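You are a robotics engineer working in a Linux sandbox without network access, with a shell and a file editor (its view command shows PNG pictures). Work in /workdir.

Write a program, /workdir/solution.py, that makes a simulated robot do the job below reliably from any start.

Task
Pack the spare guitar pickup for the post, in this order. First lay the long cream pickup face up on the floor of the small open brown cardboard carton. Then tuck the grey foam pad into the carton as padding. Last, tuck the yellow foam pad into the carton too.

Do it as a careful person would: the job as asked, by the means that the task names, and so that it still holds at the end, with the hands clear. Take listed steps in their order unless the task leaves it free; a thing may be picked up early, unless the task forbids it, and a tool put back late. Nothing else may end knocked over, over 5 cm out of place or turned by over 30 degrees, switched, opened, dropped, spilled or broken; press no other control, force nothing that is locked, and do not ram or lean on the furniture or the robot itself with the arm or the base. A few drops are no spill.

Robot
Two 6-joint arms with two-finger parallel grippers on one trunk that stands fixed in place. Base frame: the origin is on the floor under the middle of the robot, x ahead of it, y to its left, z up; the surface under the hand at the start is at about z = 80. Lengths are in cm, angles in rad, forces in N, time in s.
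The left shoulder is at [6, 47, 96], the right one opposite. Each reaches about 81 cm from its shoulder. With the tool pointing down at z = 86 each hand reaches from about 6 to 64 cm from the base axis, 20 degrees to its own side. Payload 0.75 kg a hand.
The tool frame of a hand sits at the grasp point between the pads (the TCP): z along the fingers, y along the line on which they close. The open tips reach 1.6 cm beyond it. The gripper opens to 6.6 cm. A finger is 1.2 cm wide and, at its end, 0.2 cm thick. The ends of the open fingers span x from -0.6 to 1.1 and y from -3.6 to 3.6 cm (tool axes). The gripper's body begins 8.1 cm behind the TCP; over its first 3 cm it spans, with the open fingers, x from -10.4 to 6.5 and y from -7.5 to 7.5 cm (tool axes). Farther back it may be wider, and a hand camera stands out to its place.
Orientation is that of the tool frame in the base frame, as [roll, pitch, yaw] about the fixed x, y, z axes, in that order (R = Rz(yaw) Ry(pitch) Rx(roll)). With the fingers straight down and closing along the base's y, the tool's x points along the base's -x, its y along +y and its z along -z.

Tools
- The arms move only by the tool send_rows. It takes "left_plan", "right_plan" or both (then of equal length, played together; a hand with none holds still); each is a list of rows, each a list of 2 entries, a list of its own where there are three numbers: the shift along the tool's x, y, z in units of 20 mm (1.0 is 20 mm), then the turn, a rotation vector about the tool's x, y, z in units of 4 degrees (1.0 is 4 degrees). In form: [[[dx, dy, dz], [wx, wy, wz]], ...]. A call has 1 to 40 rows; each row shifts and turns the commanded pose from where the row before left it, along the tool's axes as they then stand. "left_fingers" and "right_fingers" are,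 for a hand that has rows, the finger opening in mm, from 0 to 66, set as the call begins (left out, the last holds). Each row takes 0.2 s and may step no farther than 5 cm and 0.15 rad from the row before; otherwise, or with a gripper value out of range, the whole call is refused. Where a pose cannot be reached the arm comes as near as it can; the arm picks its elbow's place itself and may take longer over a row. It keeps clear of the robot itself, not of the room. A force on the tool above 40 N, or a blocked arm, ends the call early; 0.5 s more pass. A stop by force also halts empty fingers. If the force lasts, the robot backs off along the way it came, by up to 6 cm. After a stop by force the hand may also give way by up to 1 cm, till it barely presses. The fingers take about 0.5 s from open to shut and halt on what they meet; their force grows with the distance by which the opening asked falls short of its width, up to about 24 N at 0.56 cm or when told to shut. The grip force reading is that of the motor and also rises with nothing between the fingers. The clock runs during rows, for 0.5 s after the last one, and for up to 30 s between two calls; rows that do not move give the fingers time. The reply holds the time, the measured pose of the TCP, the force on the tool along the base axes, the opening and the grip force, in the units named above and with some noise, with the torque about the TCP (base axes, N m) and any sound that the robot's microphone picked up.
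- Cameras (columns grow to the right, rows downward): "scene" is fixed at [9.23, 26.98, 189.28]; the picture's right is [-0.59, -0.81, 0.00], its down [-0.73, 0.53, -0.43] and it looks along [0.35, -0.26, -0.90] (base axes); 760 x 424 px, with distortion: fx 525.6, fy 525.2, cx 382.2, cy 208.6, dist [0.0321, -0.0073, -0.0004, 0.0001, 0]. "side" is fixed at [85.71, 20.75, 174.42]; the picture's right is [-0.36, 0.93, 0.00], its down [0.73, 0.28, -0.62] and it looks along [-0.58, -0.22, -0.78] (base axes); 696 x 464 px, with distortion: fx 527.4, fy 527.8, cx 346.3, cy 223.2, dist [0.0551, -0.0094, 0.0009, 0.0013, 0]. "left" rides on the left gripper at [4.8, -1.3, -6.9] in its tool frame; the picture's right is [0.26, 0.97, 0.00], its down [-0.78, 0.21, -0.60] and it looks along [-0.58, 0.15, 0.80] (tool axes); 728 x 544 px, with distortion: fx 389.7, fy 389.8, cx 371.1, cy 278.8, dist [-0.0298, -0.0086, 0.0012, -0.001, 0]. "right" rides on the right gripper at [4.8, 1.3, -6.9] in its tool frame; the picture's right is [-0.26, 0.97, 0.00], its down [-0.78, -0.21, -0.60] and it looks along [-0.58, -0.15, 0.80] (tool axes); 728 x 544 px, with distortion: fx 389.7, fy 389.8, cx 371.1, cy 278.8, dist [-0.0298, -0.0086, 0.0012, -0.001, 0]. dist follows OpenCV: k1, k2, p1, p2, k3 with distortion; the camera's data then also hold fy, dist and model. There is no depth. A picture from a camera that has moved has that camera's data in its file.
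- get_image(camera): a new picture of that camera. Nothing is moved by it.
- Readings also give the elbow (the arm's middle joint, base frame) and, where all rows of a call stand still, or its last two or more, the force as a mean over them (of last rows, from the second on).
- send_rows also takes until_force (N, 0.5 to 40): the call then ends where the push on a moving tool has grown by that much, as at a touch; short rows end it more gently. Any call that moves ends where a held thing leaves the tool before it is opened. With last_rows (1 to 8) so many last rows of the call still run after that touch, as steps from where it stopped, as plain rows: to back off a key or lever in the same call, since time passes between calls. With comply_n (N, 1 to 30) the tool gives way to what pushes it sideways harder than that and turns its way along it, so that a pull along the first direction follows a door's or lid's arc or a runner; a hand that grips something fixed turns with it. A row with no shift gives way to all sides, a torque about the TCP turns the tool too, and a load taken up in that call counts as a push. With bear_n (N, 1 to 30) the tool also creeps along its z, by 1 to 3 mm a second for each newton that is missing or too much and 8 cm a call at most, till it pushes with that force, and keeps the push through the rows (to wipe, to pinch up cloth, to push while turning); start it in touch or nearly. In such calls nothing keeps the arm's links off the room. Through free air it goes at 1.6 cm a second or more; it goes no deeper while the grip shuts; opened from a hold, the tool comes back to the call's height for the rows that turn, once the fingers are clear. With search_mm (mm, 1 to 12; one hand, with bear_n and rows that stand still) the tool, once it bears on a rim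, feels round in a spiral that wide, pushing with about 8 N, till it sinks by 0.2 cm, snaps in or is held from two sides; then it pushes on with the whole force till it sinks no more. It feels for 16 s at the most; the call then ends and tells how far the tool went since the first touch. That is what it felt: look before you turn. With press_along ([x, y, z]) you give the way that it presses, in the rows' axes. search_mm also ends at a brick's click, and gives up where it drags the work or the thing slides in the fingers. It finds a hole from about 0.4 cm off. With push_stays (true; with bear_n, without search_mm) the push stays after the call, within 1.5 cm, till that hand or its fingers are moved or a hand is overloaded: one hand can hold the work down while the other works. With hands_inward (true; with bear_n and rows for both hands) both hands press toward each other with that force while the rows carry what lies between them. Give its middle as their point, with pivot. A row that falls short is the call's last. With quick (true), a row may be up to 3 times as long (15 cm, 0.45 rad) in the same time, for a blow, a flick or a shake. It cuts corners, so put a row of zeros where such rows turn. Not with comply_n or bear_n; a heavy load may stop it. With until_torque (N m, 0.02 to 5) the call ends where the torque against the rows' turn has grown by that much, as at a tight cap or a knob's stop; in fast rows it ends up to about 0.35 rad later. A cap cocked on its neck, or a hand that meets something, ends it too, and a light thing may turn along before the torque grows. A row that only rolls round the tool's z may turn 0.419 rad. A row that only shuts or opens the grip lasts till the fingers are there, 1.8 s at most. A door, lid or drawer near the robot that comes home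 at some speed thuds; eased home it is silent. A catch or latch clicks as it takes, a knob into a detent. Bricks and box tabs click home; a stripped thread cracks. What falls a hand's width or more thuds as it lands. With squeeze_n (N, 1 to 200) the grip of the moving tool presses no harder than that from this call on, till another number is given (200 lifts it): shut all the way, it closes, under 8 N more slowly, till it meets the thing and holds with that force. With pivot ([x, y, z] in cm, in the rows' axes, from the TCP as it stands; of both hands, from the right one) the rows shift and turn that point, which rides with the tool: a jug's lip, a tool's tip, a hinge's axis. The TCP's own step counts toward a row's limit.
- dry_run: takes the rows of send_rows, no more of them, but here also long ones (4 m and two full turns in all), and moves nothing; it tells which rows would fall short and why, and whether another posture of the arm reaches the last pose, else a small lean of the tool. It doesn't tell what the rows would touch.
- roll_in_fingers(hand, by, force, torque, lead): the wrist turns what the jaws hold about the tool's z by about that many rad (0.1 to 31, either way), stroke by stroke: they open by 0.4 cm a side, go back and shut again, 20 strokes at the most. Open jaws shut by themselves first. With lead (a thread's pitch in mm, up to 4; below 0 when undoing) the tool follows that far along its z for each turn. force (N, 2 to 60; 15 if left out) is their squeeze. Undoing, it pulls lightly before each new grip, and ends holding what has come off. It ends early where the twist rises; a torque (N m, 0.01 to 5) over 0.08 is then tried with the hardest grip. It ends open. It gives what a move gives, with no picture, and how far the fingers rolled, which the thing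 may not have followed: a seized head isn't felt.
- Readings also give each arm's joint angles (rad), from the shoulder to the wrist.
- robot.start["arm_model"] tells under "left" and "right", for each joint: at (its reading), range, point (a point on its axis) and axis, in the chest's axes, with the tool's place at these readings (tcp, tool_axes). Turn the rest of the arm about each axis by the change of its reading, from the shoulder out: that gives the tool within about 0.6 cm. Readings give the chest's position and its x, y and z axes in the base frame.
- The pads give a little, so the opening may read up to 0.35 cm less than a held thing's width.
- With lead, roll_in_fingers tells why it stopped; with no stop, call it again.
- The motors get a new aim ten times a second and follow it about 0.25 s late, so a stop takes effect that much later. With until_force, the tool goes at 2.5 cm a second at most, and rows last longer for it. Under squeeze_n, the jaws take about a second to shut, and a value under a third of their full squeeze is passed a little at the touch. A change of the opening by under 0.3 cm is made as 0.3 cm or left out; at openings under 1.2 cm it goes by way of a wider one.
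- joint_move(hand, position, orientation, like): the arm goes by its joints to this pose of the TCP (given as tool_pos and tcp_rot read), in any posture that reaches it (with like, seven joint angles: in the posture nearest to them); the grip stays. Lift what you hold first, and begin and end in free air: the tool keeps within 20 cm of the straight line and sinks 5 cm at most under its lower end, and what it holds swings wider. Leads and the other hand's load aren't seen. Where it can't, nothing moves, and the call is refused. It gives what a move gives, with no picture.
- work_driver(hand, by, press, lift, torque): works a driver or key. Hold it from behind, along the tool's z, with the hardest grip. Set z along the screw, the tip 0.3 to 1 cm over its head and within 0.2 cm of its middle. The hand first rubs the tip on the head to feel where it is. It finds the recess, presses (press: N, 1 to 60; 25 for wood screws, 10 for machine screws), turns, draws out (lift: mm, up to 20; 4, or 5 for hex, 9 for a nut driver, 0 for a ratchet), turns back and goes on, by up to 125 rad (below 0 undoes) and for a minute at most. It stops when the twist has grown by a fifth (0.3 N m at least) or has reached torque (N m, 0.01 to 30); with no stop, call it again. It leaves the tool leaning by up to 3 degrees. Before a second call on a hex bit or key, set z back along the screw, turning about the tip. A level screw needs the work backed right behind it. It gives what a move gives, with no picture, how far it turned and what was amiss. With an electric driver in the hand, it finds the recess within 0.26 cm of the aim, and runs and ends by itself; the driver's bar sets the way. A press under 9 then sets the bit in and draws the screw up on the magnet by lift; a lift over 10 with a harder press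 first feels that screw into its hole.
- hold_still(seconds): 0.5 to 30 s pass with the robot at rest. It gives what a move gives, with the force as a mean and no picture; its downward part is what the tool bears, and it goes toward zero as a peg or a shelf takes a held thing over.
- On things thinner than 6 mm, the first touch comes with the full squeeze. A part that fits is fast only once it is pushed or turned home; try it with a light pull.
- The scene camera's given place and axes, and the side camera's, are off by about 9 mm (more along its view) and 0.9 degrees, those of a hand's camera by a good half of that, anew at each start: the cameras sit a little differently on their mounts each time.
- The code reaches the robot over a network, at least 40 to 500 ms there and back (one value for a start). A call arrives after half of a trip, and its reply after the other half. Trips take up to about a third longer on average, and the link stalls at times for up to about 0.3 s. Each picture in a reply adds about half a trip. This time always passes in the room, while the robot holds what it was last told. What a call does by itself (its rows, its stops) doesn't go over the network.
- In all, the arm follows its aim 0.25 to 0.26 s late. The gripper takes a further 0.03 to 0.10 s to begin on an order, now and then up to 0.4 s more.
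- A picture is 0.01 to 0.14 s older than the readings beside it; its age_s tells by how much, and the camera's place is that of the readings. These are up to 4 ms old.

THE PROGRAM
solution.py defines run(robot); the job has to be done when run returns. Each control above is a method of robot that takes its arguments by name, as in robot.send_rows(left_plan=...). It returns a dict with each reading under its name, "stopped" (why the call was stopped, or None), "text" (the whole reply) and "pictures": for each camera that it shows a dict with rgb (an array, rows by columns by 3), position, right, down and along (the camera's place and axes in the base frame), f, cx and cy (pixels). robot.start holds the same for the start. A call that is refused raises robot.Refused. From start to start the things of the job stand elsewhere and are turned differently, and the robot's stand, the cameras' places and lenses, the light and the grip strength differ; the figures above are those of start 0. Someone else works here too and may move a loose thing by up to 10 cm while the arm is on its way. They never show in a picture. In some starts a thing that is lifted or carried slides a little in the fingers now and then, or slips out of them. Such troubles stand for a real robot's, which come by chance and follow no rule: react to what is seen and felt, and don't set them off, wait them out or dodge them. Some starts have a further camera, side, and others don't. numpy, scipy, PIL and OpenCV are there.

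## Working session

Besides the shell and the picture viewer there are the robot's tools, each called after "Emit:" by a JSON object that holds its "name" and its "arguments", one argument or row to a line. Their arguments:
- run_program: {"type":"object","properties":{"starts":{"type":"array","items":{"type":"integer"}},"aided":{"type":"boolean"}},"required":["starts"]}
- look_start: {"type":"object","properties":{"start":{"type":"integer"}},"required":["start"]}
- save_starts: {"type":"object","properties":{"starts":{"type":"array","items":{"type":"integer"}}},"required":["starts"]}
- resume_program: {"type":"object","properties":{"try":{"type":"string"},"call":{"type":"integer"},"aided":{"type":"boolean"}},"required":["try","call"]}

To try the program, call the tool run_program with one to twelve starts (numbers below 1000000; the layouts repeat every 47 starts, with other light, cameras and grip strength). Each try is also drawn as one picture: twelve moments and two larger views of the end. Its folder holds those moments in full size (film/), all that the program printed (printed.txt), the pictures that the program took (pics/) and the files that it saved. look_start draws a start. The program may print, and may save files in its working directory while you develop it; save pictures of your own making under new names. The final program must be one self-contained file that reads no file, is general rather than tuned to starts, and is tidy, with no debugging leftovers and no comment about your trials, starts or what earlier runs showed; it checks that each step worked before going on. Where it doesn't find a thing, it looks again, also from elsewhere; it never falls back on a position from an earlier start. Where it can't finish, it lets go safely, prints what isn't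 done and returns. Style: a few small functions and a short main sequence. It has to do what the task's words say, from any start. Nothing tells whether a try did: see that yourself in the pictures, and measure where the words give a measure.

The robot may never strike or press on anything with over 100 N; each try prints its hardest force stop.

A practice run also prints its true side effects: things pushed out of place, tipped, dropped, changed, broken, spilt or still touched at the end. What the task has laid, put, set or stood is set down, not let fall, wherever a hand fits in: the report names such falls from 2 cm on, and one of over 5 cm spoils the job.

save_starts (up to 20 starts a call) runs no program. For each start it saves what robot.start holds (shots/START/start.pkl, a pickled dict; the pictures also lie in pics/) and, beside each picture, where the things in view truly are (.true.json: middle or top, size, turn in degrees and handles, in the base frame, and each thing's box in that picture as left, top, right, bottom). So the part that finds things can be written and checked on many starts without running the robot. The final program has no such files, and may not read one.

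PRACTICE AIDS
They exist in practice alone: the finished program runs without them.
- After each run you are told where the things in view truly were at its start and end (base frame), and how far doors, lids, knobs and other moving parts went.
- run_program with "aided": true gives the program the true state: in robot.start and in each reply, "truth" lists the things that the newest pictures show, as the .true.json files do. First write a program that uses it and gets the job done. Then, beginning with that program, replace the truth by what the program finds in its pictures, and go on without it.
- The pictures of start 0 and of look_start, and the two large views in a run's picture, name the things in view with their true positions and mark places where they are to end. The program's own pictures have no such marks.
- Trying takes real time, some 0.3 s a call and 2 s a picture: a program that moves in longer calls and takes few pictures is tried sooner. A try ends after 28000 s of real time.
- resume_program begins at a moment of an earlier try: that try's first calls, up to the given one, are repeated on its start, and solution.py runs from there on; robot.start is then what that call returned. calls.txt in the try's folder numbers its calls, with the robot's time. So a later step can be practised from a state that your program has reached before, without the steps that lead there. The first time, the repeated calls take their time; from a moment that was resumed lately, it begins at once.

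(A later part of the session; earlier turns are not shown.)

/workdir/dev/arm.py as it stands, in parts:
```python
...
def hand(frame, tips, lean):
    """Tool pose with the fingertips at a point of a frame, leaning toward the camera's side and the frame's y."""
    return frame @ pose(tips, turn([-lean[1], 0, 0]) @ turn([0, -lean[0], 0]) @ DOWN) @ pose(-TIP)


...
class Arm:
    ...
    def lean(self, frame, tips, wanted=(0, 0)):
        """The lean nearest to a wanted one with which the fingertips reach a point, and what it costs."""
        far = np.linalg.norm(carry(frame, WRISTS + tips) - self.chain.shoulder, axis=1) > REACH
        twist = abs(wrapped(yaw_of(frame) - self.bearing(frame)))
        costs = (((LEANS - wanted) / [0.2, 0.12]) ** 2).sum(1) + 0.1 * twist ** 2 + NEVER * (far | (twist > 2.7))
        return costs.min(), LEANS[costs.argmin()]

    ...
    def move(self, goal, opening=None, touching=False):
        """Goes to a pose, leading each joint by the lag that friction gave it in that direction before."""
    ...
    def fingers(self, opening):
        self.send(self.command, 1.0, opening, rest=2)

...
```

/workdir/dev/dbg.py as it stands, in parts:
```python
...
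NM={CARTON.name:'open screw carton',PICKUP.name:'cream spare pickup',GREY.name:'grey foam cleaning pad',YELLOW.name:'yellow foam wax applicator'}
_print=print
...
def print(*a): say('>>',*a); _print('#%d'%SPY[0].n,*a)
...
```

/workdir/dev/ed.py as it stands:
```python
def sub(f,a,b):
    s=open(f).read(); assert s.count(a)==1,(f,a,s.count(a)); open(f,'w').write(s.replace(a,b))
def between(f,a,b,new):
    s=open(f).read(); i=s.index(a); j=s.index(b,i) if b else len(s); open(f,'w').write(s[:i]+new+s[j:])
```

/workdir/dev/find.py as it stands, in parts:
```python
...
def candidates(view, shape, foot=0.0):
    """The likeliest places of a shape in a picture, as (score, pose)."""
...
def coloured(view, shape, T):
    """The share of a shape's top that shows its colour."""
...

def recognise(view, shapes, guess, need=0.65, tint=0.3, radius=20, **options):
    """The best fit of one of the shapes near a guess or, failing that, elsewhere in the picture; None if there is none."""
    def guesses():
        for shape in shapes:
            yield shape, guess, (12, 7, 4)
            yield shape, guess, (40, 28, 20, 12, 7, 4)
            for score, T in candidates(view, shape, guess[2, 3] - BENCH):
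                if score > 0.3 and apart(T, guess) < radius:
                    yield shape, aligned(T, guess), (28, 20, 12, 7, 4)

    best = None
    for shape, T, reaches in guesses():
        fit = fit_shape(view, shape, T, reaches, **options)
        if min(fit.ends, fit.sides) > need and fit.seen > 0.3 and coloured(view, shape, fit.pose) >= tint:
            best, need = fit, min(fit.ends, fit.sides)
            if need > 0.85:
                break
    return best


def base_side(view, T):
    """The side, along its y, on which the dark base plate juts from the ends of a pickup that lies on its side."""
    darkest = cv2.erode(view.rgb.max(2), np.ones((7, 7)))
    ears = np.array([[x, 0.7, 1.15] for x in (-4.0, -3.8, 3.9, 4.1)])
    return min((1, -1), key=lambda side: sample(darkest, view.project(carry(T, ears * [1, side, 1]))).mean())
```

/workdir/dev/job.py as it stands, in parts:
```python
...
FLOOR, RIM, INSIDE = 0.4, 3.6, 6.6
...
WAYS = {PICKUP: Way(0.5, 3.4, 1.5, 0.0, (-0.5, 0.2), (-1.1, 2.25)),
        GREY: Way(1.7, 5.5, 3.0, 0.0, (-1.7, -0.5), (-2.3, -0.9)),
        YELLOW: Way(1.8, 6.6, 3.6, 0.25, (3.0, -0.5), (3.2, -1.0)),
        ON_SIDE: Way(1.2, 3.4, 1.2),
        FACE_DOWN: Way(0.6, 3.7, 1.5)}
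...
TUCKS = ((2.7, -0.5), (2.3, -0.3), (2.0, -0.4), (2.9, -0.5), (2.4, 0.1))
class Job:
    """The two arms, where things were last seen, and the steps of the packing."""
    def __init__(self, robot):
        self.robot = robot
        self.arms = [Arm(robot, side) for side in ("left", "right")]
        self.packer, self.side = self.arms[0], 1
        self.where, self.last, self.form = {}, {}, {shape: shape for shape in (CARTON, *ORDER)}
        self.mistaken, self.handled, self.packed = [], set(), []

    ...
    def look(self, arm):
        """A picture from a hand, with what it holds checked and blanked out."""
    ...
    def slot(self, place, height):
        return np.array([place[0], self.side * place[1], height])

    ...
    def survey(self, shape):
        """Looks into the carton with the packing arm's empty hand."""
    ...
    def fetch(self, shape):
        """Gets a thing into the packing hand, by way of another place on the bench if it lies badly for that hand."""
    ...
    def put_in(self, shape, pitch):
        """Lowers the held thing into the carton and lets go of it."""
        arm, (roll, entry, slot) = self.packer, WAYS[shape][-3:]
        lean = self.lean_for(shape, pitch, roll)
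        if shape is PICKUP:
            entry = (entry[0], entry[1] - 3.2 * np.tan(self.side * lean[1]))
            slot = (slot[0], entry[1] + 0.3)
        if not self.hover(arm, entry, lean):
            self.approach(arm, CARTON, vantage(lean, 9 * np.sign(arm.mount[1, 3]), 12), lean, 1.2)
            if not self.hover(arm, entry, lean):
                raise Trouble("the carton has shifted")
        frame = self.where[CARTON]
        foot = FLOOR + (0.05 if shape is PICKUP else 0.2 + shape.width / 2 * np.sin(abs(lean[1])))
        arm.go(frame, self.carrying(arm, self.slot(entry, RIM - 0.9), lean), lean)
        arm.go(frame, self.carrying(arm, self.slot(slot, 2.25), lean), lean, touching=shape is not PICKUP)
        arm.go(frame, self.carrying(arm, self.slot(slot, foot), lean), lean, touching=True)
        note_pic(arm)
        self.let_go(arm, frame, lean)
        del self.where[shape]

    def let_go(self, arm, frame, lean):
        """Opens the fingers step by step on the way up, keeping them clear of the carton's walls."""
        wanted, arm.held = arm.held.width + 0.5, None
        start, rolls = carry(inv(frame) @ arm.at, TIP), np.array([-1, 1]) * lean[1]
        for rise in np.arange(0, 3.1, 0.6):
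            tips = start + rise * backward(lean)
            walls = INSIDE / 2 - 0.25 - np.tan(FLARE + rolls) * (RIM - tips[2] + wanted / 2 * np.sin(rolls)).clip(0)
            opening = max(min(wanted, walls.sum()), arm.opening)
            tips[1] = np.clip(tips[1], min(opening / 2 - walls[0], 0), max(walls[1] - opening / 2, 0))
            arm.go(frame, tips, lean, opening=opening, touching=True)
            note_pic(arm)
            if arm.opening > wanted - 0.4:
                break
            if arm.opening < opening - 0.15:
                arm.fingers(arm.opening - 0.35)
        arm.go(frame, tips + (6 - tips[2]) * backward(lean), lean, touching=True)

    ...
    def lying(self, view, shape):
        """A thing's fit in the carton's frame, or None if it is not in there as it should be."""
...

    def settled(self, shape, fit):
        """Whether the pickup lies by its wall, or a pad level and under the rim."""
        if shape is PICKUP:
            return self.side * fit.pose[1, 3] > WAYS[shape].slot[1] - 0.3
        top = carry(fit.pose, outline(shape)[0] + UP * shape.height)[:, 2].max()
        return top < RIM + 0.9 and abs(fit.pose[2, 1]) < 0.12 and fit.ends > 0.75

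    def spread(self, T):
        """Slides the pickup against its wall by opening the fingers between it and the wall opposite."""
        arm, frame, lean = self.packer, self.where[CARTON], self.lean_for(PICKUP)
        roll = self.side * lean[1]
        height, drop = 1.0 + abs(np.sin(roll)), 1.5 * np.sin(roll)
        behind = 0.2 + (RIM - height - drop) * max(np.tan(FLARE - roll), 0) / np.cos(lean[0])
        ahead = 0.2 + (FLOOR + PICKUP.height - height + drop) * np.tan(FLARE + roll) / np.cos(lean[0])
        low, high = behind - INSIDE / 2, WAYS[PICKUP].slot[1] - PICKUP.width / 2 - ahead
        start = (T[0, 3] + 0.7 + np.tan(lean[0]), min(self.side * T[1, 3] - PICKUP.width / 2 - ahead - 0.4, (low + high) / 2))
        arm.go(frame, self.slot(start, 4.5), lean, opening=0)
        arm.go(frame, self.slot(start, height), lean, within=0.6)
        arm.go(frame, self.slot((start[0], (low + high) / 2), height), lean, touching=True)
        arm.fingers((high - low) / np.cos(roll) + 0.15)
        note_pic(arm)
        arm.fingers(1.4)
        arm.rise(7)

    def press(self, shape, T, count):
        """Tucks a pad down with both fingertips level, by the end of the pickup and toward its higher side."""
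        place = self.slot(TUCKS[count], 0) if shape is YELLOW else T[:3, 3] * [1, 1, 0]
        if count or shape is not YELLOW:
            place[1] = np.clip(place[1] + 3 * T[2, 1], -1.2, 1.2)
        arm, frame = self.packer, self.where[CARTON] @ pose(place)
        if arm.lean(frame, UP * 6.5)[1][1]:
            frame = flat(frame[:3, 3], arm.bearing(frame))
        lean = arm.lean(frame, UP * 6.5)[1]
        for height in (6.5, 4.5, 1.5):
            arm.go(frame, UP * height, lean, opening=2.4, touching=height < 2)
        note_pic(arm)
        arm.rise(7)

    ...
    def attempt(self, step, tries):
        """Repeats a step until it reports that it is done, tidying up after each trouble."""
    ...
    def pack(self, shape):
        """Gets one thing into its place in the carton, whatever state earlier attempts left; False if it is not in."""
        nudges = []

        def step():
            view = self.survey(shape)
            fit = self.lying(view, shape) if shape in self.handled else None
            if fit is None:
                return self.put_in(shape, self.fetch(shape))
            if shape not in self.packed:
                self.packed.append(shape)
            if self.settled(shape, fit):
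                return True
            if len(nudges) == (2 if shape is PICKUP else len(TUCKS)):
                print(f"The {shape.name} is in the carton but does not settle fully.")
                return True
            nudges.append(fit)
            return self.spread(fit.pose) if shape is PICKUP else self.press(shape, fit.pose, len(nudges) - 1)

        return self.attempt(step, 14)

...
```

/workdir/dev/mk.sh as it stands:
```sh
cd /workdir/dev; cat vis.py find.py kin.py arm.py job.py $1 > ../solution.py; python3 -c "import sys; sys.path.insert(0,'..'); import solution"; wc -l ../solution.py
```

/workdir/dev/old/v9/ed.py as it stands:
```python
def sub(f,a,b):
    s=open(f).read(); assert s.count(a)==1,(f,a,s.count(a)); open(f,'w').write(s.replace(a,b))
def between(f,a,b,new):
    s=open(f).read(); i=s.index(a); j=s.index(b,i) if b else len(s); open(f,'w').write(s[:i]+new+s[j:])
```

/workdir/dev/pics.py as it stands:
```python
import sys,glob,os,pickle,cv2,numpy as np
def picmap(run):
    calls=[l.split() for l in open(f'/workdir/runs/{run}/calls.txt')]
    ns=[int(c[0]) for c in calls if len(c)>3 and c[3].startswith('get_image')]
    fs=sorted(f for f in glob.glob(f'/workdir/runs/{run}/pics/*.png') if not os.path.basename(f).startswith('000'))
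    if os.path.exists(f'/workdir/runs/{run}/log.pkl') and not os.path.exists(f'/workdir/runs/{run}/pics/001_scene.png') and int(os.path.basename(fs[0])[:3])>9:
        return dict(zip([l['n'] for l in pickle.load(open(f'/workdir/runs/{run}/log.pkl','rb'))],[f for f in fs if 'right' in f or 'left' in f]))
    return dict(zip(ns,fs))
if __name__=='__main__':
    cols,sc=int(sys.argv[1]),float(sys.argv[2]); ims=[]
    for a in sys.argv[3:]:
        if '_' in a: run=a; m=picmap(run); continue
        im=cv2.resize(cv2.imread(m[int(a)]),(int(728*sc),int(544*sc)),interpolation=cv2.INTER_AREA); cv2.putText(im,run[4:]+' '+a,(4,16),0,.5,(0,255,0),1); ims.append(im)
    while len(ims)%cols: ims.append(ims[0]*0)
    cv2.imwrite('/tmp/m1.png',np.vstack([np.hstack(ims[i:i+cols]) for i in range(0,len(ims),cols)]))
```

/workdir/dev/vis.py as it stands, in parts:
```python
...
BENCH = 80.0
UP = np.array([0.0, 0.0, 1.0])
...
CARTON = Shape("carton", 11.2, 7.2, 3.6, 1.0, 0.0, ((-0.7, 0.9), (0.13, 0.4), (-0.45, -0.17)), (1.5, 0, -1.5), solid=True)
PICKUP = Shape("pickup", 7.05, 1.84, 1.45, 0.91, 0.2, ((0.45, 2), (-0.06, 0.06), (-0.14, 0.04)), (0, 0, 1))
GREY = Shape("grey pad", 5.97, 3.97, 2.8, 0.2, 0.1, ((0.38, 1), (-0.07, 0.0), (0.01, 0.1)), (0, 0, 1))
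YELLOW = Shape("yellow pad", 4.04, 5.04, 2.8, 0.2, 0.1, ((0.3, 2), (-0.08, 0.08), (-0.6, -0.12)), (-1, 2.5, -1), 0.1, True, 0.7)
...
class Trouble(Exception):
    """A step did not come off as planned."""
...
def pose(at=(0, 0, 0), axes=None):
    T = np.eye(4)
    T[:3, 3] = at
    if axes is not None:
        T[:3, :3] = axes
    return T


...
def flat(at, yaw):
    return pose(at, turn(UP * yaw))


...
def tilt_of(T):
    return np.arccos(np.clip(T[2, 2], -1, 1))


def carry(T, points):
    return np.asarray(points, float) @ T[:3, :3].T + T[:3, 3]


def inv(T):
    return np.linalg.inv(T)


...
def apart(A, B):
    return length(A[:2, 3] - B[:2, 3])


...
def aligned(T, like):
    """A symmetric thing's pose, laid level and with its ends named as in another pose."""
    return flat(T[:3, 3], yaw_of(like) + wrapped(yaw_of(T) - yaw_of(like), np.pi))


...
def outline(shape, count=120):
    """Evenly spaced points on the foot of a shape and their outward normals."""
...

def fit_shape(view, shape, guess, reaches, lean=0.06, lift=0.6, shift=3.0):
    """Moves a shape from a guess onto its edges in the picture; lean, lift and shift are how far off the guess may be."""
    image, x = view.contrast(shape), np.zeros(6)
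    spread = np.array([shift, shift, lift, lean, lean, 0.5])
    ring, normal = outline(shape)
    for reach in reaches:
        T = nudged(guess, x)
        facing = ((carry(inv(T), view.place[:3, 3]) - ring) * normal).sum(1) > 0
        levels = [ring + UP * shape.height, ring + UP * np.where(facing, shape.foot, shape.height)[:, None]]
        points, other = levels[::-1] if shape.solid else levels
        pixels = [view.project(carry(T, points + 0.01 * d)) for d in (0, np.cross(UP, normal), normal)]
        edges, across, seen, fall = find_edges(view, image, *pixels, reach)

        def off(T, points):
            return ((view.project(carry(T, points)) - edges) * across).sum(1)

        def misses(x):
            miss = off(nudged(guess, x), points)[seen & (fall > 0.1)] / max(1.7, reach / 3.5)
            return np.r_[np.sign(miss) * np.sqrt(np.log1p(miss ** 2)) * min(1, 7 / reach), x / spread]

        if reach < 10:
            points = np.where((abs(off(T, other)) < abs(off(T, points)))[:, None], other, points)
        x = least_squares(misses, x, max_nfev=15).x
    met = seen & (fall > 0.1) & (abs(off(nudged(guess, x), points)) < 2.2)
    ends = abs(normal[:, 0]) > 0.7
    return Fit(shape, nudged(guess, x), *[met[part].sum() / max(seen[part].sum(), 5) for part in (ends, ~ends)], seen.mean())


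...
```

View /tmp/m1.png

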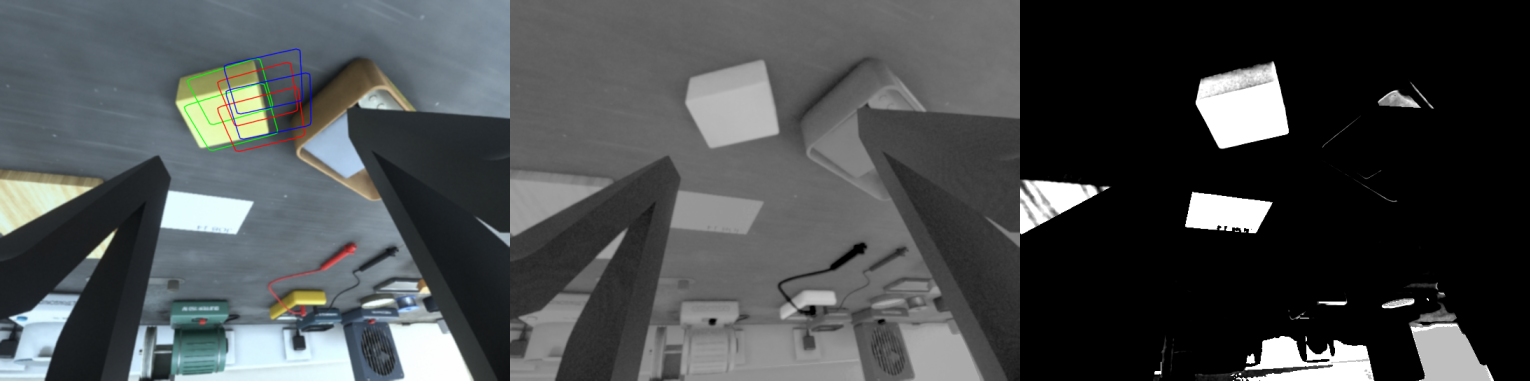

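```bash
cd /workdir/dev; python3 - <<'E'
from ed import *
between('find.py','def recognise','def base_side','''def recognise(view, shapes, guess, need=0.65, tint=0.3, radius=20, lean=0.06, lift=0.6, shift=3.0):
    """The best fit of one of the shapes near a guess or, failing that, elsewhere in the picture; None if there is none."""
    def guesses():
        for shape in shapes:
            yield shape, guess, (12, 7, 4)
            yield shape, guess, (40, 28, 20, 12, 7, 4)
            for score, T in candidates(view, shape, guess[2, 3] - BENCH):
                if score > 0.3 and apart(T, guess) < radius:
                    for yaw in (0, np.pi / 2) if shape.length < 1.52 * shape.width else (0,):
                        yield shape, aligned(T @ flat([0, 0, 0], yaw), guess), (28, 20, 12, 7, 4)

    best = None
    for shape, T, reaches in guesses():
        fit = fit_shape(view, shape, T, reaches, lean, lift, shift)
        likely = fit.seen > 0.3 and tilt_of(fit.pose) < 0.08 + 3.5 * lean and fit.pose[2, 3] > T[2, 3] - 3 * lift
        if likely and min(fit.ends, fit.sides) > need and coloured(view, shape, fit.pose) >= tint:
            best, need = fit, min(fit.ends, fit.sides)
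            if need > 0.85:
                break
    return best


''')
sub('vis.py','def fit_shape(view, shape, guess, reaches, lean=0.06, lift=0.6, shift=3.0):','def fit_shape(view, shape, guess, reaches, lean, lift, shift):')
E
for s in 10 12 9; do echo "## $s"; grep "put_in yellow" -A26 ../runs/013_start$s/log.txt | grep -v "hold\|fit \|==" | cut -c1-300 | sed 's/TRUTH //; s/| pick.*| grey/| grey/; s/carton.*z81.. | grey/grey/' | sed -n 2,12p; done; python3 pics.py 4 0.55 013_start10 94 98 100 108 013_start12 86 90 92 100
```

```text
## 10
#91 t116    r to [ 45.41 -21.86  86.81] err [-0.08  0.07 -0.04] rot 0.4 tilt 14 F [ 2. -0.  6.] o 3.54 1.5
#93 t117    r to [ 45.42 -21.86  85.03] err [-0.04  0.06  0.04] rot 0.5 tilt 14 F [3. 1. 6.] o 3.54 1.8
#94 t119    r to [ 45.33 -21.33  84.58] err [ 0.07 -0.11 -0.13] rot 0.7 tilt 14 F [3. 1. 6.] o 3.55 2.1
#95 t120    r to [ 45.33 -21.33  83.53] err [ 0.11 -0.03 -0.21] rot 0.5 tilt 14 F [4. 1. 6.] o 3.55 2.2
#96 t120    pic o 3.55 grey [-2.1  -0.82] z81.8 yaw2 top83.4  | yell [ 2.83 -0.62] z82.7 yaw1 top84.6  
#97 t121    r to [ 45.44 -21.36  83.33] err [ 0.03 -0.04 -0.08] rot 0.2 tilt 14 F [-16.  -7.   1.] o 5.07 0.6
#98 t121    pic o 5.07 grey [-2.24 -0.79] z81.8 yaw2 top83.2  | yell [ 2.92 -0.57] z82.9 yaw-1 top84.8  
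#99 t123    r to [ 45.52 -21.5   83.93] err [ 0.05 -0.11 -0.37] rot 0.6 tilt 14 F [ 3.  2. -6.] o 5.46 0.0
#100 t123    pic o 5.46 grey [-2.19 -0.87] z81.8 yaw2 top83.2  | yell [ 2.92 -0.57] z83.1 yaw0 top85.0  
#101 t126    r to [ 45.85 -22.04  86.48] err [ 0.06 -0.13 -0.78] rot 1.0 tilt 14 F [ 1.  1. -8.] o 5.46 0.1
#102 t128    r to [ 40.76 -24.71  91.48] err [-0.03 -0.09 -0.8 ] rot 1.0 tilt 0 F [15.  8. -3.] o 6.56 0.0
## 12
#85 t114    r to [42.21 -8.76 86.22] err [ 0.09 -0.16 -0.27] rot 0.3 tilt 14 F [ 9. 11.  3.] o 3.5 2.0
#87 t116    r to [42.2  -8.76 84.46] err [-0.11 -0.14 -0.62] rot 0.6 tilt 14 F [4. 5. 6.] o 3.5 2.3
#88 t117    r to [42.74 -8.79 84.01] err [ 0.21 -0.06 -0.1 ] rot 0.2 tilt 14 F [-14. -15.   1.] o 3.5 1.7
#89 t118    r to [42.74 -8.79 82.97] err [0.18 0.05 0.14] rot 0.1 tilt 14 F [3. 4. 6.] o 3.5 2.2
#90 t118    pic o 3.5 grey [-1.76 -1.25] z82.0 yaw-2 top83.8  | yell [ 3.12 -0.79] z82.9 yaw-0 top84.8  
#91 t120    r to [42.67 -8.62 83.11] err [ 0.04 -0.2  -0.15] rot 0.4 tilt 14 F [ 4.  5. -0.] o 5.21 0.2
#92 t120    pic o 5.21 grey [-2.21 -1.21] z81.8 yaw1 top83.2  | yell [ 3.08 -0.69] z82.6 yaw-3 top84.7  
#93 t122    r to [42.02 -8.32 85.99] err [-0.11 -0.29 -1.09] rot 1.4 tilt 14 F [ 0. -1. -8.] o 5.21 0.0
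#94 t125    r to [ 39.81 -13.73  90.99] err [-0.01 -0.22 -0.79] rot 1.0 tilt 0 F [15. 14. -2.] o 6.6 0.1
#95 t125    lying yellow pad (array([ 2.43, -1.13,  1.94]), array([  7., -19.])) droop [1.83 0.4  0.  ] grey [-2.26 -1.08] z81.8 yaw1 top83.2  | yell [ 2.96 -0.47] z83.4 yaw-7 top85.9 
#96 t128    r to [42.81 -9.47 86.49] err [-0.03 -0.   -0.12] rot 0.2 tilt 0 F [-16. -16.  -3.] o 2.39 0.0
## 9
#85 t106    l to [49.27  0.07 86.1 ] err [-0.03 -0.13  0.19] rot 0.8 tilt 28 F [-2.  3.  4.] o 3.65 2.1
#87 t107    l to [49.27  0.07 84.29] err [-0.05 -0.11  0.14] rot 0.4 tilt 28 F [ 2. -2.  4.] o 3.65 2.2
#88 t108    l to [49.49 -0.42 83.84] err [-0.22  0.38 -0.66] rot 0.8 tilt 28 F [-13.  17.   4.] o 3.65 1.2
#89 t110    l to [49.49 -0.42 82.8 ] err [-0.26  0.26 -0.43] rot 0.8 tilt 28 F [-11.  13.   4.] o 3.65 1.7
#90 t110    pic o 3.65 grey [-2.03 -0.93] z81.8 yaw-4 top83.2  | yell [ 3.29 -0.32] z82.3 yaw2 top83.8  
#91 t112    l to [49.23 -0.16 82.37] err [ 0.07 -0.08  0.72] rot 0.4 tilt 28 F [ 13. -16.  -4.] o 4.86 0.4
#92 t112    pic o 4.86 grey [-2.18 -1.05] z81.8 yaw-3 top83.2  | yell [ 3.18 -0.42] z83.3 yaw-1 top84.9  
#93 t113    l to [48.95 -0.02 82.97] err [ 0.13 -0.12  0.91] rot 1.0 tilt 28 F [ 18. -22.  -4.] o 5.24 0.1
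#94 t113    pic o 5.24 grey [-2.18 -1.05] z81.8 yaw-3 top83.2  | yell [ 3.26 -0.63] z82.6 yaw2 top84.5  
#95 t115    l to [47.63  0.64 85.79] err [ 0.36 -0.24  1.1 ] rot 1.8 tilt 28 F [ 15. -18.  -4.] o 5.24 0.0
#96 t118    l to [41.05  1.19 89.46] err [ 0.12 -0.32  0.98] rot 1.9 tilt 21 F [ 11. -18.  -2.] o 6.56 0.1Traceback (most recent call last):
  File "/workdir/dev/pics.py", line 13, in <module>
    im=cv2.resize(cv2.imread(m[int(a)]),(int(728*sc),int(544*sc)),interpolation=cv2.INTER_AREA); cv2.putText(im,run[4:]+' '+a,(4,16),0,.5,(0,255,0),1); ims.append(im)
                             ~^^^^^^^^
KeyError: 94
```

View /tmp/m1.png

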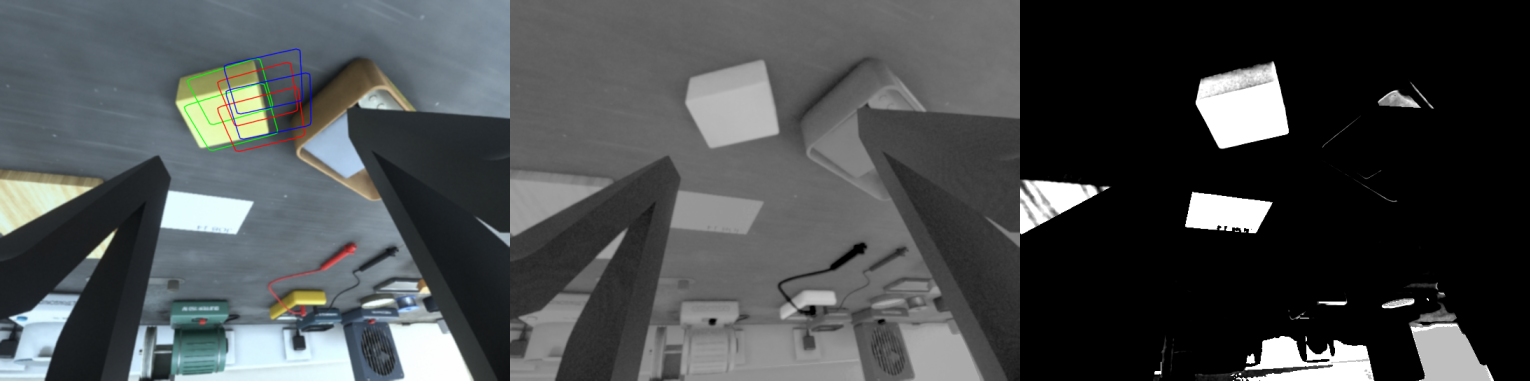

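```bash
cd /workdir/dev; python3 - <<'E'
from ed import *
sub('job.py','wanted, arm.held = arm.held.width + 0.5, None','wanted, arm.held = arm.held.width + 0.9, None')
sub('job.py','if arm.opening > wanted - 0.4:','if arm.opening > wanted - 0.3:')
sub('job.py','self.mistaken, self.handled, self.packed = [], set(), []','self.mistaken, self.handled, self.packed = [], set(), set()')
sub('job.py','''        del self.where[shape]
''','''        del self.where[shape]
        self.packed.add(shape)
''')
between('job.py','    def settled','    def spread','''    def settled(self, shape, fit, slack):
        """Whether the pickup lies by its wall, or a pad level and under the rim."""
        if shape is PICKUP:
            return self.side * fit.pose[1, 3] > WAYS[shape].slot[1] - 0.3
        top = carry(fit.pose, outline(shape)[0] + UP * shape.height)[:, 2].max()
        return top < RIM + slack and abs(fit.pose[2, 1]) < 0.12 and fit.ends > 0.75

''')
between('job.py','    def press','        if arm.lean(frame, UP * 6.5)[1][1]','''    def press(self, shape, fit, count):
        """Tucks a pad down with both fingertips level, by the end of the pickup and toward its higher side."""
        place = self.slot(TUCKS[count] if shape is YELLOW else WAYS[shape].slot, 0)
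        if fit and (count or shape is GREY):
            place[1] = np.clip(place[1] + 3 * fit.pose[2, 1], -1.2, 1.2)
        arm, frame = self.packer, self.where[CARTON] @ pose(place)
''')
between('job.py','        nudges = []','        return self.attempt(step, 14)','''        nudges = []

        def step():
            view, count = self.survey(shape), len(nudges)
            fit = self.lying(view, shape) if shape in self.handled else None
            if fit is None and (shape is PICKUP or shape not in self.packed):
                return self.put_in(shape, self.fetch(shape))
            self.packed.add(shape)
            if fit and self.settled(shape, fit, 0.3 * max(count, 1)):
                return True
            if count == (2 if shape is PICKUP else len(TUCKS)):
                print(f"The {shape.name} was put in, but is not seen to have settled.")
                return True
            nudges.append(fit)
            return self.spread(fit.pose) if shape is PICKUP else self.press(shape, fit, count)

''')
E
cat > x3.py <<'E'

DROPS=[3]; _put=Job.put_in
def _p(self,shape,pitch):
    if shape is PICKUP and DROPS[0]:
        DROPS[0]-=1; arm=self.packer; T=self.where[PICKUP]; s=np.sign(carry(inv(T),arm.chain.shoulder)[1])
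        arm.move(hand(T,[0,0,11],(0,0))); arm.move(hand(T,[0,0,9.5],(0,s*np.radians([70,58,76][DROPS[0]]))))
        arm.fingers(3.4); arm.fingers(1.5); arm.move(hand(T,[0,0,11],(0,0))); arm.look(); t=TRUTH[NM['pickup']]; _print('#%d DROP'%SPY[0].n,t['centre'],t['tilt'])
        raise Trouble('fake')
    return _put(self,shape,pitch)
Job.put_in=_p
_ro=Job.roll_over
def _r(self,arm,*a):
    f=self.form[PICKUP].name[14:]; t0=TRUTH[NM['pickup']]['tilt']; _ro(self,arm,*a); arm.look(); t=TRUTH[NM['pickup']]; _print('#%d ROLL'%SPY[0].n,f,t0,'->',t['tilt'],t['centre'])
Job.roll_over=_r
_pack=Job.pack
Job.pack=lambda self,shape: _pack(self,shape) if shape is PICKUP else True
E
sh mk.sh "dbg.py x3.py"
```

```text
1051 ../solution.py
```

Emit:
{"name": "run_program", "arguments": {
  "starts": [9,12,10,4],
  "aided": true
}}

```text
start 9: the program ran to its end; ended at 317 s after 163 calls; force stops 1, the hardest at 42 N; side effects: spare pickup tipped; spare pickup on the floor; spare pickup was dropped, not set down; picture: runs/014_start9/film.png
truly, at the start (base frame, cm): cream spare pickup middle [25.5, 0.4, 80.7], turned 128.0 degrees; screw box top [45.8, -0.3, 80.4], turned 2.0 degrees; grey foam cleaning pad middle [45.1, 24.0, 81.4]; open screw carton middle [45.8, -0.3, 81.8], turned 2.0 degrees; yellow foam wax applicator middle [33.2, -10.2, 81.4]; nine volt battery middle [31.5, 16.0, 80.8], turned -90.0 degrees; third tuning peg middle [59.8, 21.7, 83.3], turned to 0.0 degrees (shut 0.0, open 360.0); second tuning peg middle [59.8, 25.1, 83.3], turned to 0.0 degrees (shut 0.0, open 360.0); third string post middle [62.9, 21.7, 85.7], turned to 0.0 degrees (shut 0.0, open 360.0); first tuning peg middle [59.8, 28.5, 83.3], turned to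 0.0 degrees (shut 0.0, open 360.0); second string post middle [62.9, 25.1, 85.7], turned to 0.0 degrees (shut 0.0, open 360.0); first string post middle [62.9, 28.5, 85.7], turned to 0.0 degrees (shut 0.0, open 360.0); sixth string post middle [67.1, 21.7, 85.7], turned to -0.0 degrees (shut 0.0, open 360.0); black test probe middle [64.5, 8.0, 80.6], turned -90.0 degrees; fifth string post middle [67.1, 25.1, 85.7], turned to -0.0 degrees (shut 0.0, open 360.0); fourth string post middle [67.1, 28.5, 85.7], turned to -0.0 degrees (shut 0.0, open 360.0)
truly, at the end (base frame, cm): cream spare pickup middle [20.6, -5.7, 0.7], turned -154.0 degrees; screw box top [45.8, -0.3, 80.4], turned 2.0 degrees; grey foam cleaning pad middle [45.1, 24.0, 81.4]; open screw carton middle [45.8, -0.3, 81.8], turned 2.0 degrees; yellow foam wax applicator middle [33.2, -10.2, 81.4]; rubber stamp middle [55.7, -54.3, 83.9], turned -88.0 degrees; ink pad lid middle [53.5, -66.5, 81.4], turned to -0.0 degrees (shut 0.0, open 115.0); black ink pad middle [53.7, -66.5, 80.6], turned -90.0 degrees; nine volt battery middle [31.5, 16.0, 80.8], turned -90.0 degrees; maple finish sample middle [62.0, -38.0, 80.6], turned -86.0 degrees
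truly, parts that move: third tuning peg turns from 0 (shut) to 360 (open) degrees: 0 at the start, 0 to 0 on the way, 0 at the end; second tuning peg turns from 0 (shut) to 360 (open) degrees: 0 at the start, 0 to 0 on the way, 0 at the end; third string post turns from 0 (shut) to 360 (open) degrees: 0 at the start, 0 to 0 on the way, 0 at the end; first tuning peg turns from 0 (shut) to 360 (open) degrees: 0 at the start, 0 to 0 on the way, 0 at the end; second string post turns from 0 (shut) to 360 (open) degrees: 0 at the start, 0 to 0 on the way, 0 at the end; first string post turns from 0 (shut) to 360 (open) degrees: 0 at the start, 0 to 0 on the way, 0 at the end; sixth string post turns from 0 (shut) to 360 (open) degrees: -0 at the start, -0 to -0 on the way, -0 at the end; fifth string post turns from 0 (shut) to 360 (open) degrees: -0 at the start, -0 to -0 on the way, -0 at the end
#25 DROP [20.6, -5.7, 0.7] 180
#25 Trying again: fake
#30 Trying again: the pickup is not where it was
#40 Trying again: the pickup is not where it was
#55 Trying again: the pickup is not where it was
#66 Trying again: the pickup is not where it was
#76 Trying again: the pickup is not where it was
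#86 Trying again: the pickup is not where it was
#101 Trying again: the right arm stopped: stopped in row 4 (right hand): the force on the tool passed its limit at 42 N (the readings are from after the stop); the commanded pose is now the measured one
#111 Trying again: the pickup is not where it was
#121 Trying again: the pickup is not where it was
#131 Trying again: the pickup is not where it was
#141 Trying again: the pickup is not where it was
#151 Trying again: the pickup is not where it was
#161 Trying again: the pickup is not where it was
#161 Not done, still to go into the carton: pickup, grey pad, yellow pad
end t317 left TRUTH carton [45.8 -0.3] 2 z81.8

start 12: the program ran to its end; ended at 514 s after 321 calls; force stops 9, the hardest at 40 N; side effects: spare pickup tipped; spare pickup was dropped, not set down; picture: runs/014_start12/film.png
truly, at the start (base frame, cm): cream spare pickup middle [29.4, -23.4, 80.7], turned 0.0 degrees; screw box top [40.9, -11.6, 80.4], turned 70.0 degrees; grey foam cleaning pad middle [35.4, 4.3, 81.4]; open screw carton middle [40.9, -11.6, 81.8], turned 70.0 degrees; yellow foam wax applicator middle [32.5, -33.7, 81.4]; nine volt battery middle [31.5, -7.1, 80.8], turned -90.0 degrees; rubber stamp middle [55.0, -46.0, 83.9], turned -90.0 degrees; ink pad lid middle [53.5, -56.5, 81.4], turned to -0.0 degrees (shut 0.0, open 115.0); black ink pad middle [53.7, -56.5, 80.6], turned -90.0 degrees; white index card middle [58.0, -14.0, 80.0], turned -90.0 degrees; maple finish sample middle [62.0, -28.0, 80.6], turned -86.0 degrees; red test probe middle [64.5, 10.0, 80.6], turned -90.0 degrees
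truly, at the end (base frame, cm): cream spare pickup middle [37.2, -25.6, 80.7], turned -40.0 degrees; screw box top [40.9, -11.6, 80.4], turned 70.0 degrees; grey foam cleaning pad middle [35.4, 4.3, 81.4]; open screw carton middle [40.9, -11.6, 81.8], turned 70.0 degrees; yellow foam wax applicator middle [32.5, -33.7, 81.4]; ink pad lid middle [53.5, -56.5, 81.4], turned to -0.0 degrees (shut 0.0, open 115.0); rubber stamp middle [55.0, -46.0, 83.9], turned -90.0 degrees; black ink pad middle [53.7, -56.5, 80.6], turned -90.0 degrees; first tuning peg middle [59.8, 38.5, 83.3], turned to 0.0 degrees (shut 0.0, open 360.0); second tuning peg middle [59.8, 35.1, 83.3], turned to 0.0 degrees (shut 0.0, open 360.0); first string post middle [62.9, 38.5, 85.7], turned to 0.0 degrees (shut 0.0, open 360.0); third tuning peg middle [59.8, 31.7, 83.3], turned to 0.0 degrees (shut 0.0, open 360.0); second string post middle [62.9, 35.1, 85.7], turned to 0.0 degrees (shut 0.0, open 360.0)
truly, parts that move: ink pad lid turns from 0 (shut) to 115 (open) degrees: -0 at the start, -0 to -0 on the way, -0 at the end; first tuning peg turns from 0 (shut) to 360 (open) degrees: 0 at the start, 0 to 0 on the way, 0 at the end; second tuning peg turns from 0 (shut) to 360 (open) degrees: 0 at the start, 0 to 0 on the way, 0 at the end; third tuning peg turns from 0 (shut) to 360 (open) degrees: 0 at the start, 0 to 0 on the way, 0 at the end; first string post turns from 0 (shut) to 360 (open) degrees: 0 at the start, 0 to 0 on the way, 0 at the end; second string post turns from 0 (shut) to 360 (open) degrees: 0 at the start, 0 to 0 on the way, 0 at the end; control plate tone knob turns from 0 (shut) to 300 (open) degrees: 0 at the start, 0 to 0 on the way, 0 at the end; control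 plate volume knob turns from 0 (shut) to 300 (open) degrees: 0 at the start, 0 to 0 on the way, 0 at the end
#25 DROP [32.0, -26.3, 80.7] 180
#25 Trying again: fake
#54 ROLL face 180 -> 97 [32.3, -21.6, 81.0]
#78 ROLL side 97 -> 0 [42.7, -25.3, 80.7]
#96 DROP [46.3, -26.9, 80.7] 180
#96 Trying again: fake
#118 Trying again: the right arm stopped: stopped in row 15 (right hand): the held thing left the tool; the commanded pose is now the measured one
#157 Trying again: the right arm stopped: stopped in row 8 (right hand): the held thing left the tool; the commanded pose is now the measured one
#180 DROP [37.2, -25.6, 80.7] 180
#180 Trying again: fake
#199 Trying again: the right arm stopped: stopped in row 4 (right hand): the force on the tool passed its limit at 40 N (the readings are from after the stop); the commanded pose is now the measured one
#214 Trying again: the right arm stopped: stopped in row 4 (right hand): the force on the tool passed its limit at 40 N (the readings are from after the stop); the commanded pose is now the measured one
#229 Trying again: the right arm stopped: stopped in row 4 (right hand): the force on the tool passed its limit at 40 N (the readings are from after the stop); the commanded pose is now the measured one
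#244 Trying again: the right arm stopped: stopped in row 4 (right hand): the force on the tool passed its limit at 40 N (the readings are from after the stop); the commanded pose is now the measured one
#259 Trying again: the right arm stopped: stopped in row 4 (right hand): the force on the tool passed its limit at 40 N (the readings are from after the stop); the commanded pose is now the measured one
#274 Trying again: the right arm stopped: stopped in row 4 (right hand): the force on the tool passed its limit at 40 N (the readings are from after the stop); the commanded pose is now the measured one
#289 Trying again: the right arm stopped: stopped in row 4 (right hand): the force on the tool passed its limit at 40 N (the readings are from after the stop); the commanded pose is now the measured one
#304 Trying again: the right arm stopped: stopped in row 4 (right hand): the force on the tool passed its limit at 40 N (the readings are from after the stop); the commanded pose is now the measured one
#319 Trying again: the right arm stopped: stopped in row 4 (right hand): the force on the tool passed its limit at 40 N (the readings are from after the stop); the commanded pose is now the measured one
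#319 Not done, still to go into the carton: pickup, grey pad, yellow pad
end t514 right TRUTH carton [ 40.9 -11.6] 70 z81.8

start 10: the program ran to its end; ended at 458 s after 252 calls; force stops 0; side effects: spare pickup tipped; spare pickup was dropped, not set down; picture: runs/014_start10/film.png
truly, at the start (base frame, cm): cream spare pickup middle [27.6, -21.5, 80.7], turned -118.0 degrees; screw box top [43.3, -23.3, 80.4], turned -147.0 degrees; grey foam cleaning pad middle [46.3, -3.9, 81.4]; open screw carton middle [43.3, -23.3, 81.8], turned -147.0 degrees; yellow foam wax applicator middle [34.3, -36.5, 81.4]; rubber stamp middle [55.0, -56.0, 83.9], turned -90.0 degrees; first tuning peg middle [59.8, 28.5, 83.3], turned to 0.0 degrees (shut 0.0, open 360.0); cork-faced neck rest middle [65.0, 40.0, 81.8], turned -90.0 degrees; maple finish sample middle [62.0, -38.0, 80.6], turned -86.0 degrees; second tuning peg middle [59.8, 25.1, 83.3], turned to 0.0 degrees (shut 0.0, open 360.0); white index card middle [58.0, -24.0, 80.0], turned -90.0 degrees; ink pad lid middle [53.5, -66.5, 81.4], turned to -0.0 degrees (shut 0.0, open 115.0); third tuning peg middle [59.8, 21.7, 83.3], turned to 0.0 degrees (shut 0.0, open 360.0); black ink pad middle [53.7, -66.5, 80.6], turned -90.0 degrees; fourth tuning peg middle [70.2, 28.5, 83.3], turned to -0.0 degrees (shut 0.0, open 360.0); fifth tuning peg middle [70.2, 25.1, 83.3], turned to -0.0 degrees (shut 0.0, open 360.0)
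truly, at the end (base frame, cm): cream spare pickup middle [26.3, -10.4, 80.7], turned -99.0 degrees; screw box top [43.3, -23.3, 80.4], turned -147.0 degrees; grey foam cleaning pad middle [46.3, -3.9, 81.4]; open screw carton middle [43.3, -23.3, 81.8], turned -147.0 degrees; yellow foam wax applicator middle [34.3, -36.5, 81.4]; rubber stamp middle [55.0, -56.0, 83.9], turned -90.0 degrees; ink pad lid middle [53.5, -66.5, 81.4], turned to -0.0 degrees (shut 0.0, open 115.0); black ink pad middle [53.7, -66.5, 80.6], turned -90.0 degrees; first tuning peg middle [59.8, 28.5, 83.3], turned to 0.0 degrees (shut 0.0, open 360.0)
truly, parts that move: first tuning peg turns from 0 (shut) to 360 (open) degrees: 0 at the start, 0 to 0 on the way, 0 at the end; second tuning peg turns from 0 (shut) to 360 (open) degrees: 0 at the start, 0 to 0 on the way, 0 at the end; ink pad lid turns from 0 (shut) to 115 (open) degrees: -0 at the start, -0 to -0 on the way, -0 at the end; third tuning peg turns from 0 (shut) to 360 (open) degrees: 0 at the start, 0 to 0 on the way, 0 at the end; fourth tuning peg turns from 0 (shut) to 360 (open) degrees: -0 at the start, -0 to -0 on the way, -0 at the end; fifth tuning peg turns from 0 (shut) to 360 (open) degrees: -0 at the start, -0 to -0 on the way, -0 at the end; control plate tone knob turns from 0 (shut) to 300 (open) degrees: 0 at the start, 0 to 0 on the way, 0 at the end; control plate volume knob turns from 0 (shut) to 300 (open) degrees: 0 at the start, 0 to 0 on the way, 0 at the end
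#30 DROP [26.3, -10.4, 80.7] 180
#30 Trying again: fake
#37 Trying again: the pickup is not where it was
#47 Trying again: the pickup is not where it was
#57 Trying again: the pickup is not where it was
#67 Trying again: the pickup is not where it was
#77 Trying again: the pickup is not where it was
#93 Trying again: the pickup is not where it was
#118 Trying again: the pickup is nowhere to be seen
#133 Trying again: the pickup is not where it was
#158 Trying again: the pickup is nowhere to be seen
#182 Trying again: the pickup is nowhere to be seen
#203 Trying again: the pickup is not where it was
#228 Trying again: the pickup is nowhere to be seen
#252 Trying again: the pickup is nowhere to be seen
#252 Not done, still to go into the carton: pickup, grey pad, yellow pad
end t458 right TRUTH carton [ 43.3 -23.3] 33 z81.8

start 4: the program ran to its end; ended at 370 s after 219 calls; force stops 0; side effects: spare pickup tipped; picture: runs/014_start4/film.png
truly, at the start (base frame, cm): cream spare pickup middle [30.5, -1.5, 80.7], turned -141.0 degrees; screw box top [47.9, 15.5, 80.4], turned -65.0 degrees; grey foam cleaning pad middle [30.4, 26.8, 81.4]; open screw carton middle [47.9, 15.5, 81.8], turned -65.0 degrees; yellow foam wax applicator middle [46.7, -13.9, 81.4]; nine volt battery middle [31.5, 15.9, 80.8], turned -90.0 degrees; white index card middle [58.0, -14.0, 80.0], turned -90.0 degrees; maple finish sample middle [62.0, -28.0, 80.6], turned -86.0 degrees; red test probe middle [64.5, 10.0, 80.6], turned -90.0 degrees; third tuning peg middle [59.8, 31.7, 83.3], turned to 0.0 degrees (shut 0.0, open 360.0); third string post middle [62.9, 31.7, 85.7], turned to 0.0 degrees (shut 0.0, open 360.0)
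truly, at the end (base frame, cm): cream spare pickup middle [26.7, -8.9, 81.0], turned -143.0 degrees; screw box top [47.9, 15.5, 80.4], turned -65.0 degrees; grey foam cleaning pad middle [30.4, 26.8, 81.4]; open screw carton middle [47.9, 15.5, 81.8], turned -65.0 degrees; yellow foam wax applicator middle [46.7, -13.9, 81.4]; ink pad lid middle [53.5, -56.5, 81.4], turned to -0.0 degrees (shut 0.0, open 115.0); rubber stamp middle [55.0, -46.0, 83.9], turned -90.0 degrees; black ink pad middle [53.7, -56.5, 80.6], turned -90.0 degrees; nine volt battery middle [31.5, 15.9, 80.8], turned -90.0 degrees; first tuning peg middle [59.8, 38.5, 83.3], turned to 0.0 degrees (shut 0.0, open 360.0); second tuning peg middle [59.8, 35.1, 83.3], turned to 0.0 degrees (shut 0.0, open 360.0)
truly, parts that move: third tuning peg turns from 0 (shut) to 360 (open) degrees: 0 at the start, 0 to 0 on the way, 0 at the end; third string post turns from 0 (shut) to 360 (open) degrees: 0 at the start, 0 to 0 on the way, 0 at the end; first tuning peg turns from 0 (shut) to 360 (open) degrees: 0 at the start, 0 to 0 on the way, 0 at the end; second tuning peg turns from 0 (shut) to 360 (open) degrees: 0 at the start, 0 to 0 on the way, 0 at the end; first string post turns from 0 (shut) to 360 (open) degrees: 0 at the start, 0 to 0 on the way, 0 at the end; second string post turns from 0 (shut) to 360 (open) degrees: 0 at the start, 0 to 0 on the way, 0 at the end; ink pad lid turns from 0 (shut) to 115 (open) degrees: -0 at the start, -0 to -0 on the way, -0 at the end; sixth string post turns from 0 (shut) to 360 (open) degrees: -0 at the start, -0 to -0 on the way, -0 at the end
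#36 DROP [26.1, -5.9, 87.4] 8
#36 Trying again: fake
#64 DROP [26.7, -8.8, 81.0] 97
#64 Trying again: fake
#79 Trying again: the pickup is not where it was
#89 Trying again: the pickup is not where it was
#107 Trying again: the pickup is not in the fingers
#125 Trying again: the pickup is not in the fingers
#135 Trying again: the pickup is not where it was
#145 Trying again: the pickup is not where it was
#157 Trying again: the pickup is not where it was
#169 Trying again: the pickup is not where it was
#181 Trying again: the pickup is not where it was
#193 Trying again: the pickup is not where it was
#205 Trying again: the pickup is not where it was
#217 Trying again: the pickup is not where it was
#217 Not done, still to go into the carton: pickup, grey pad, yellow pad
end t370 left TRUTH carton [47.9 15.5] -65 z81.8
```

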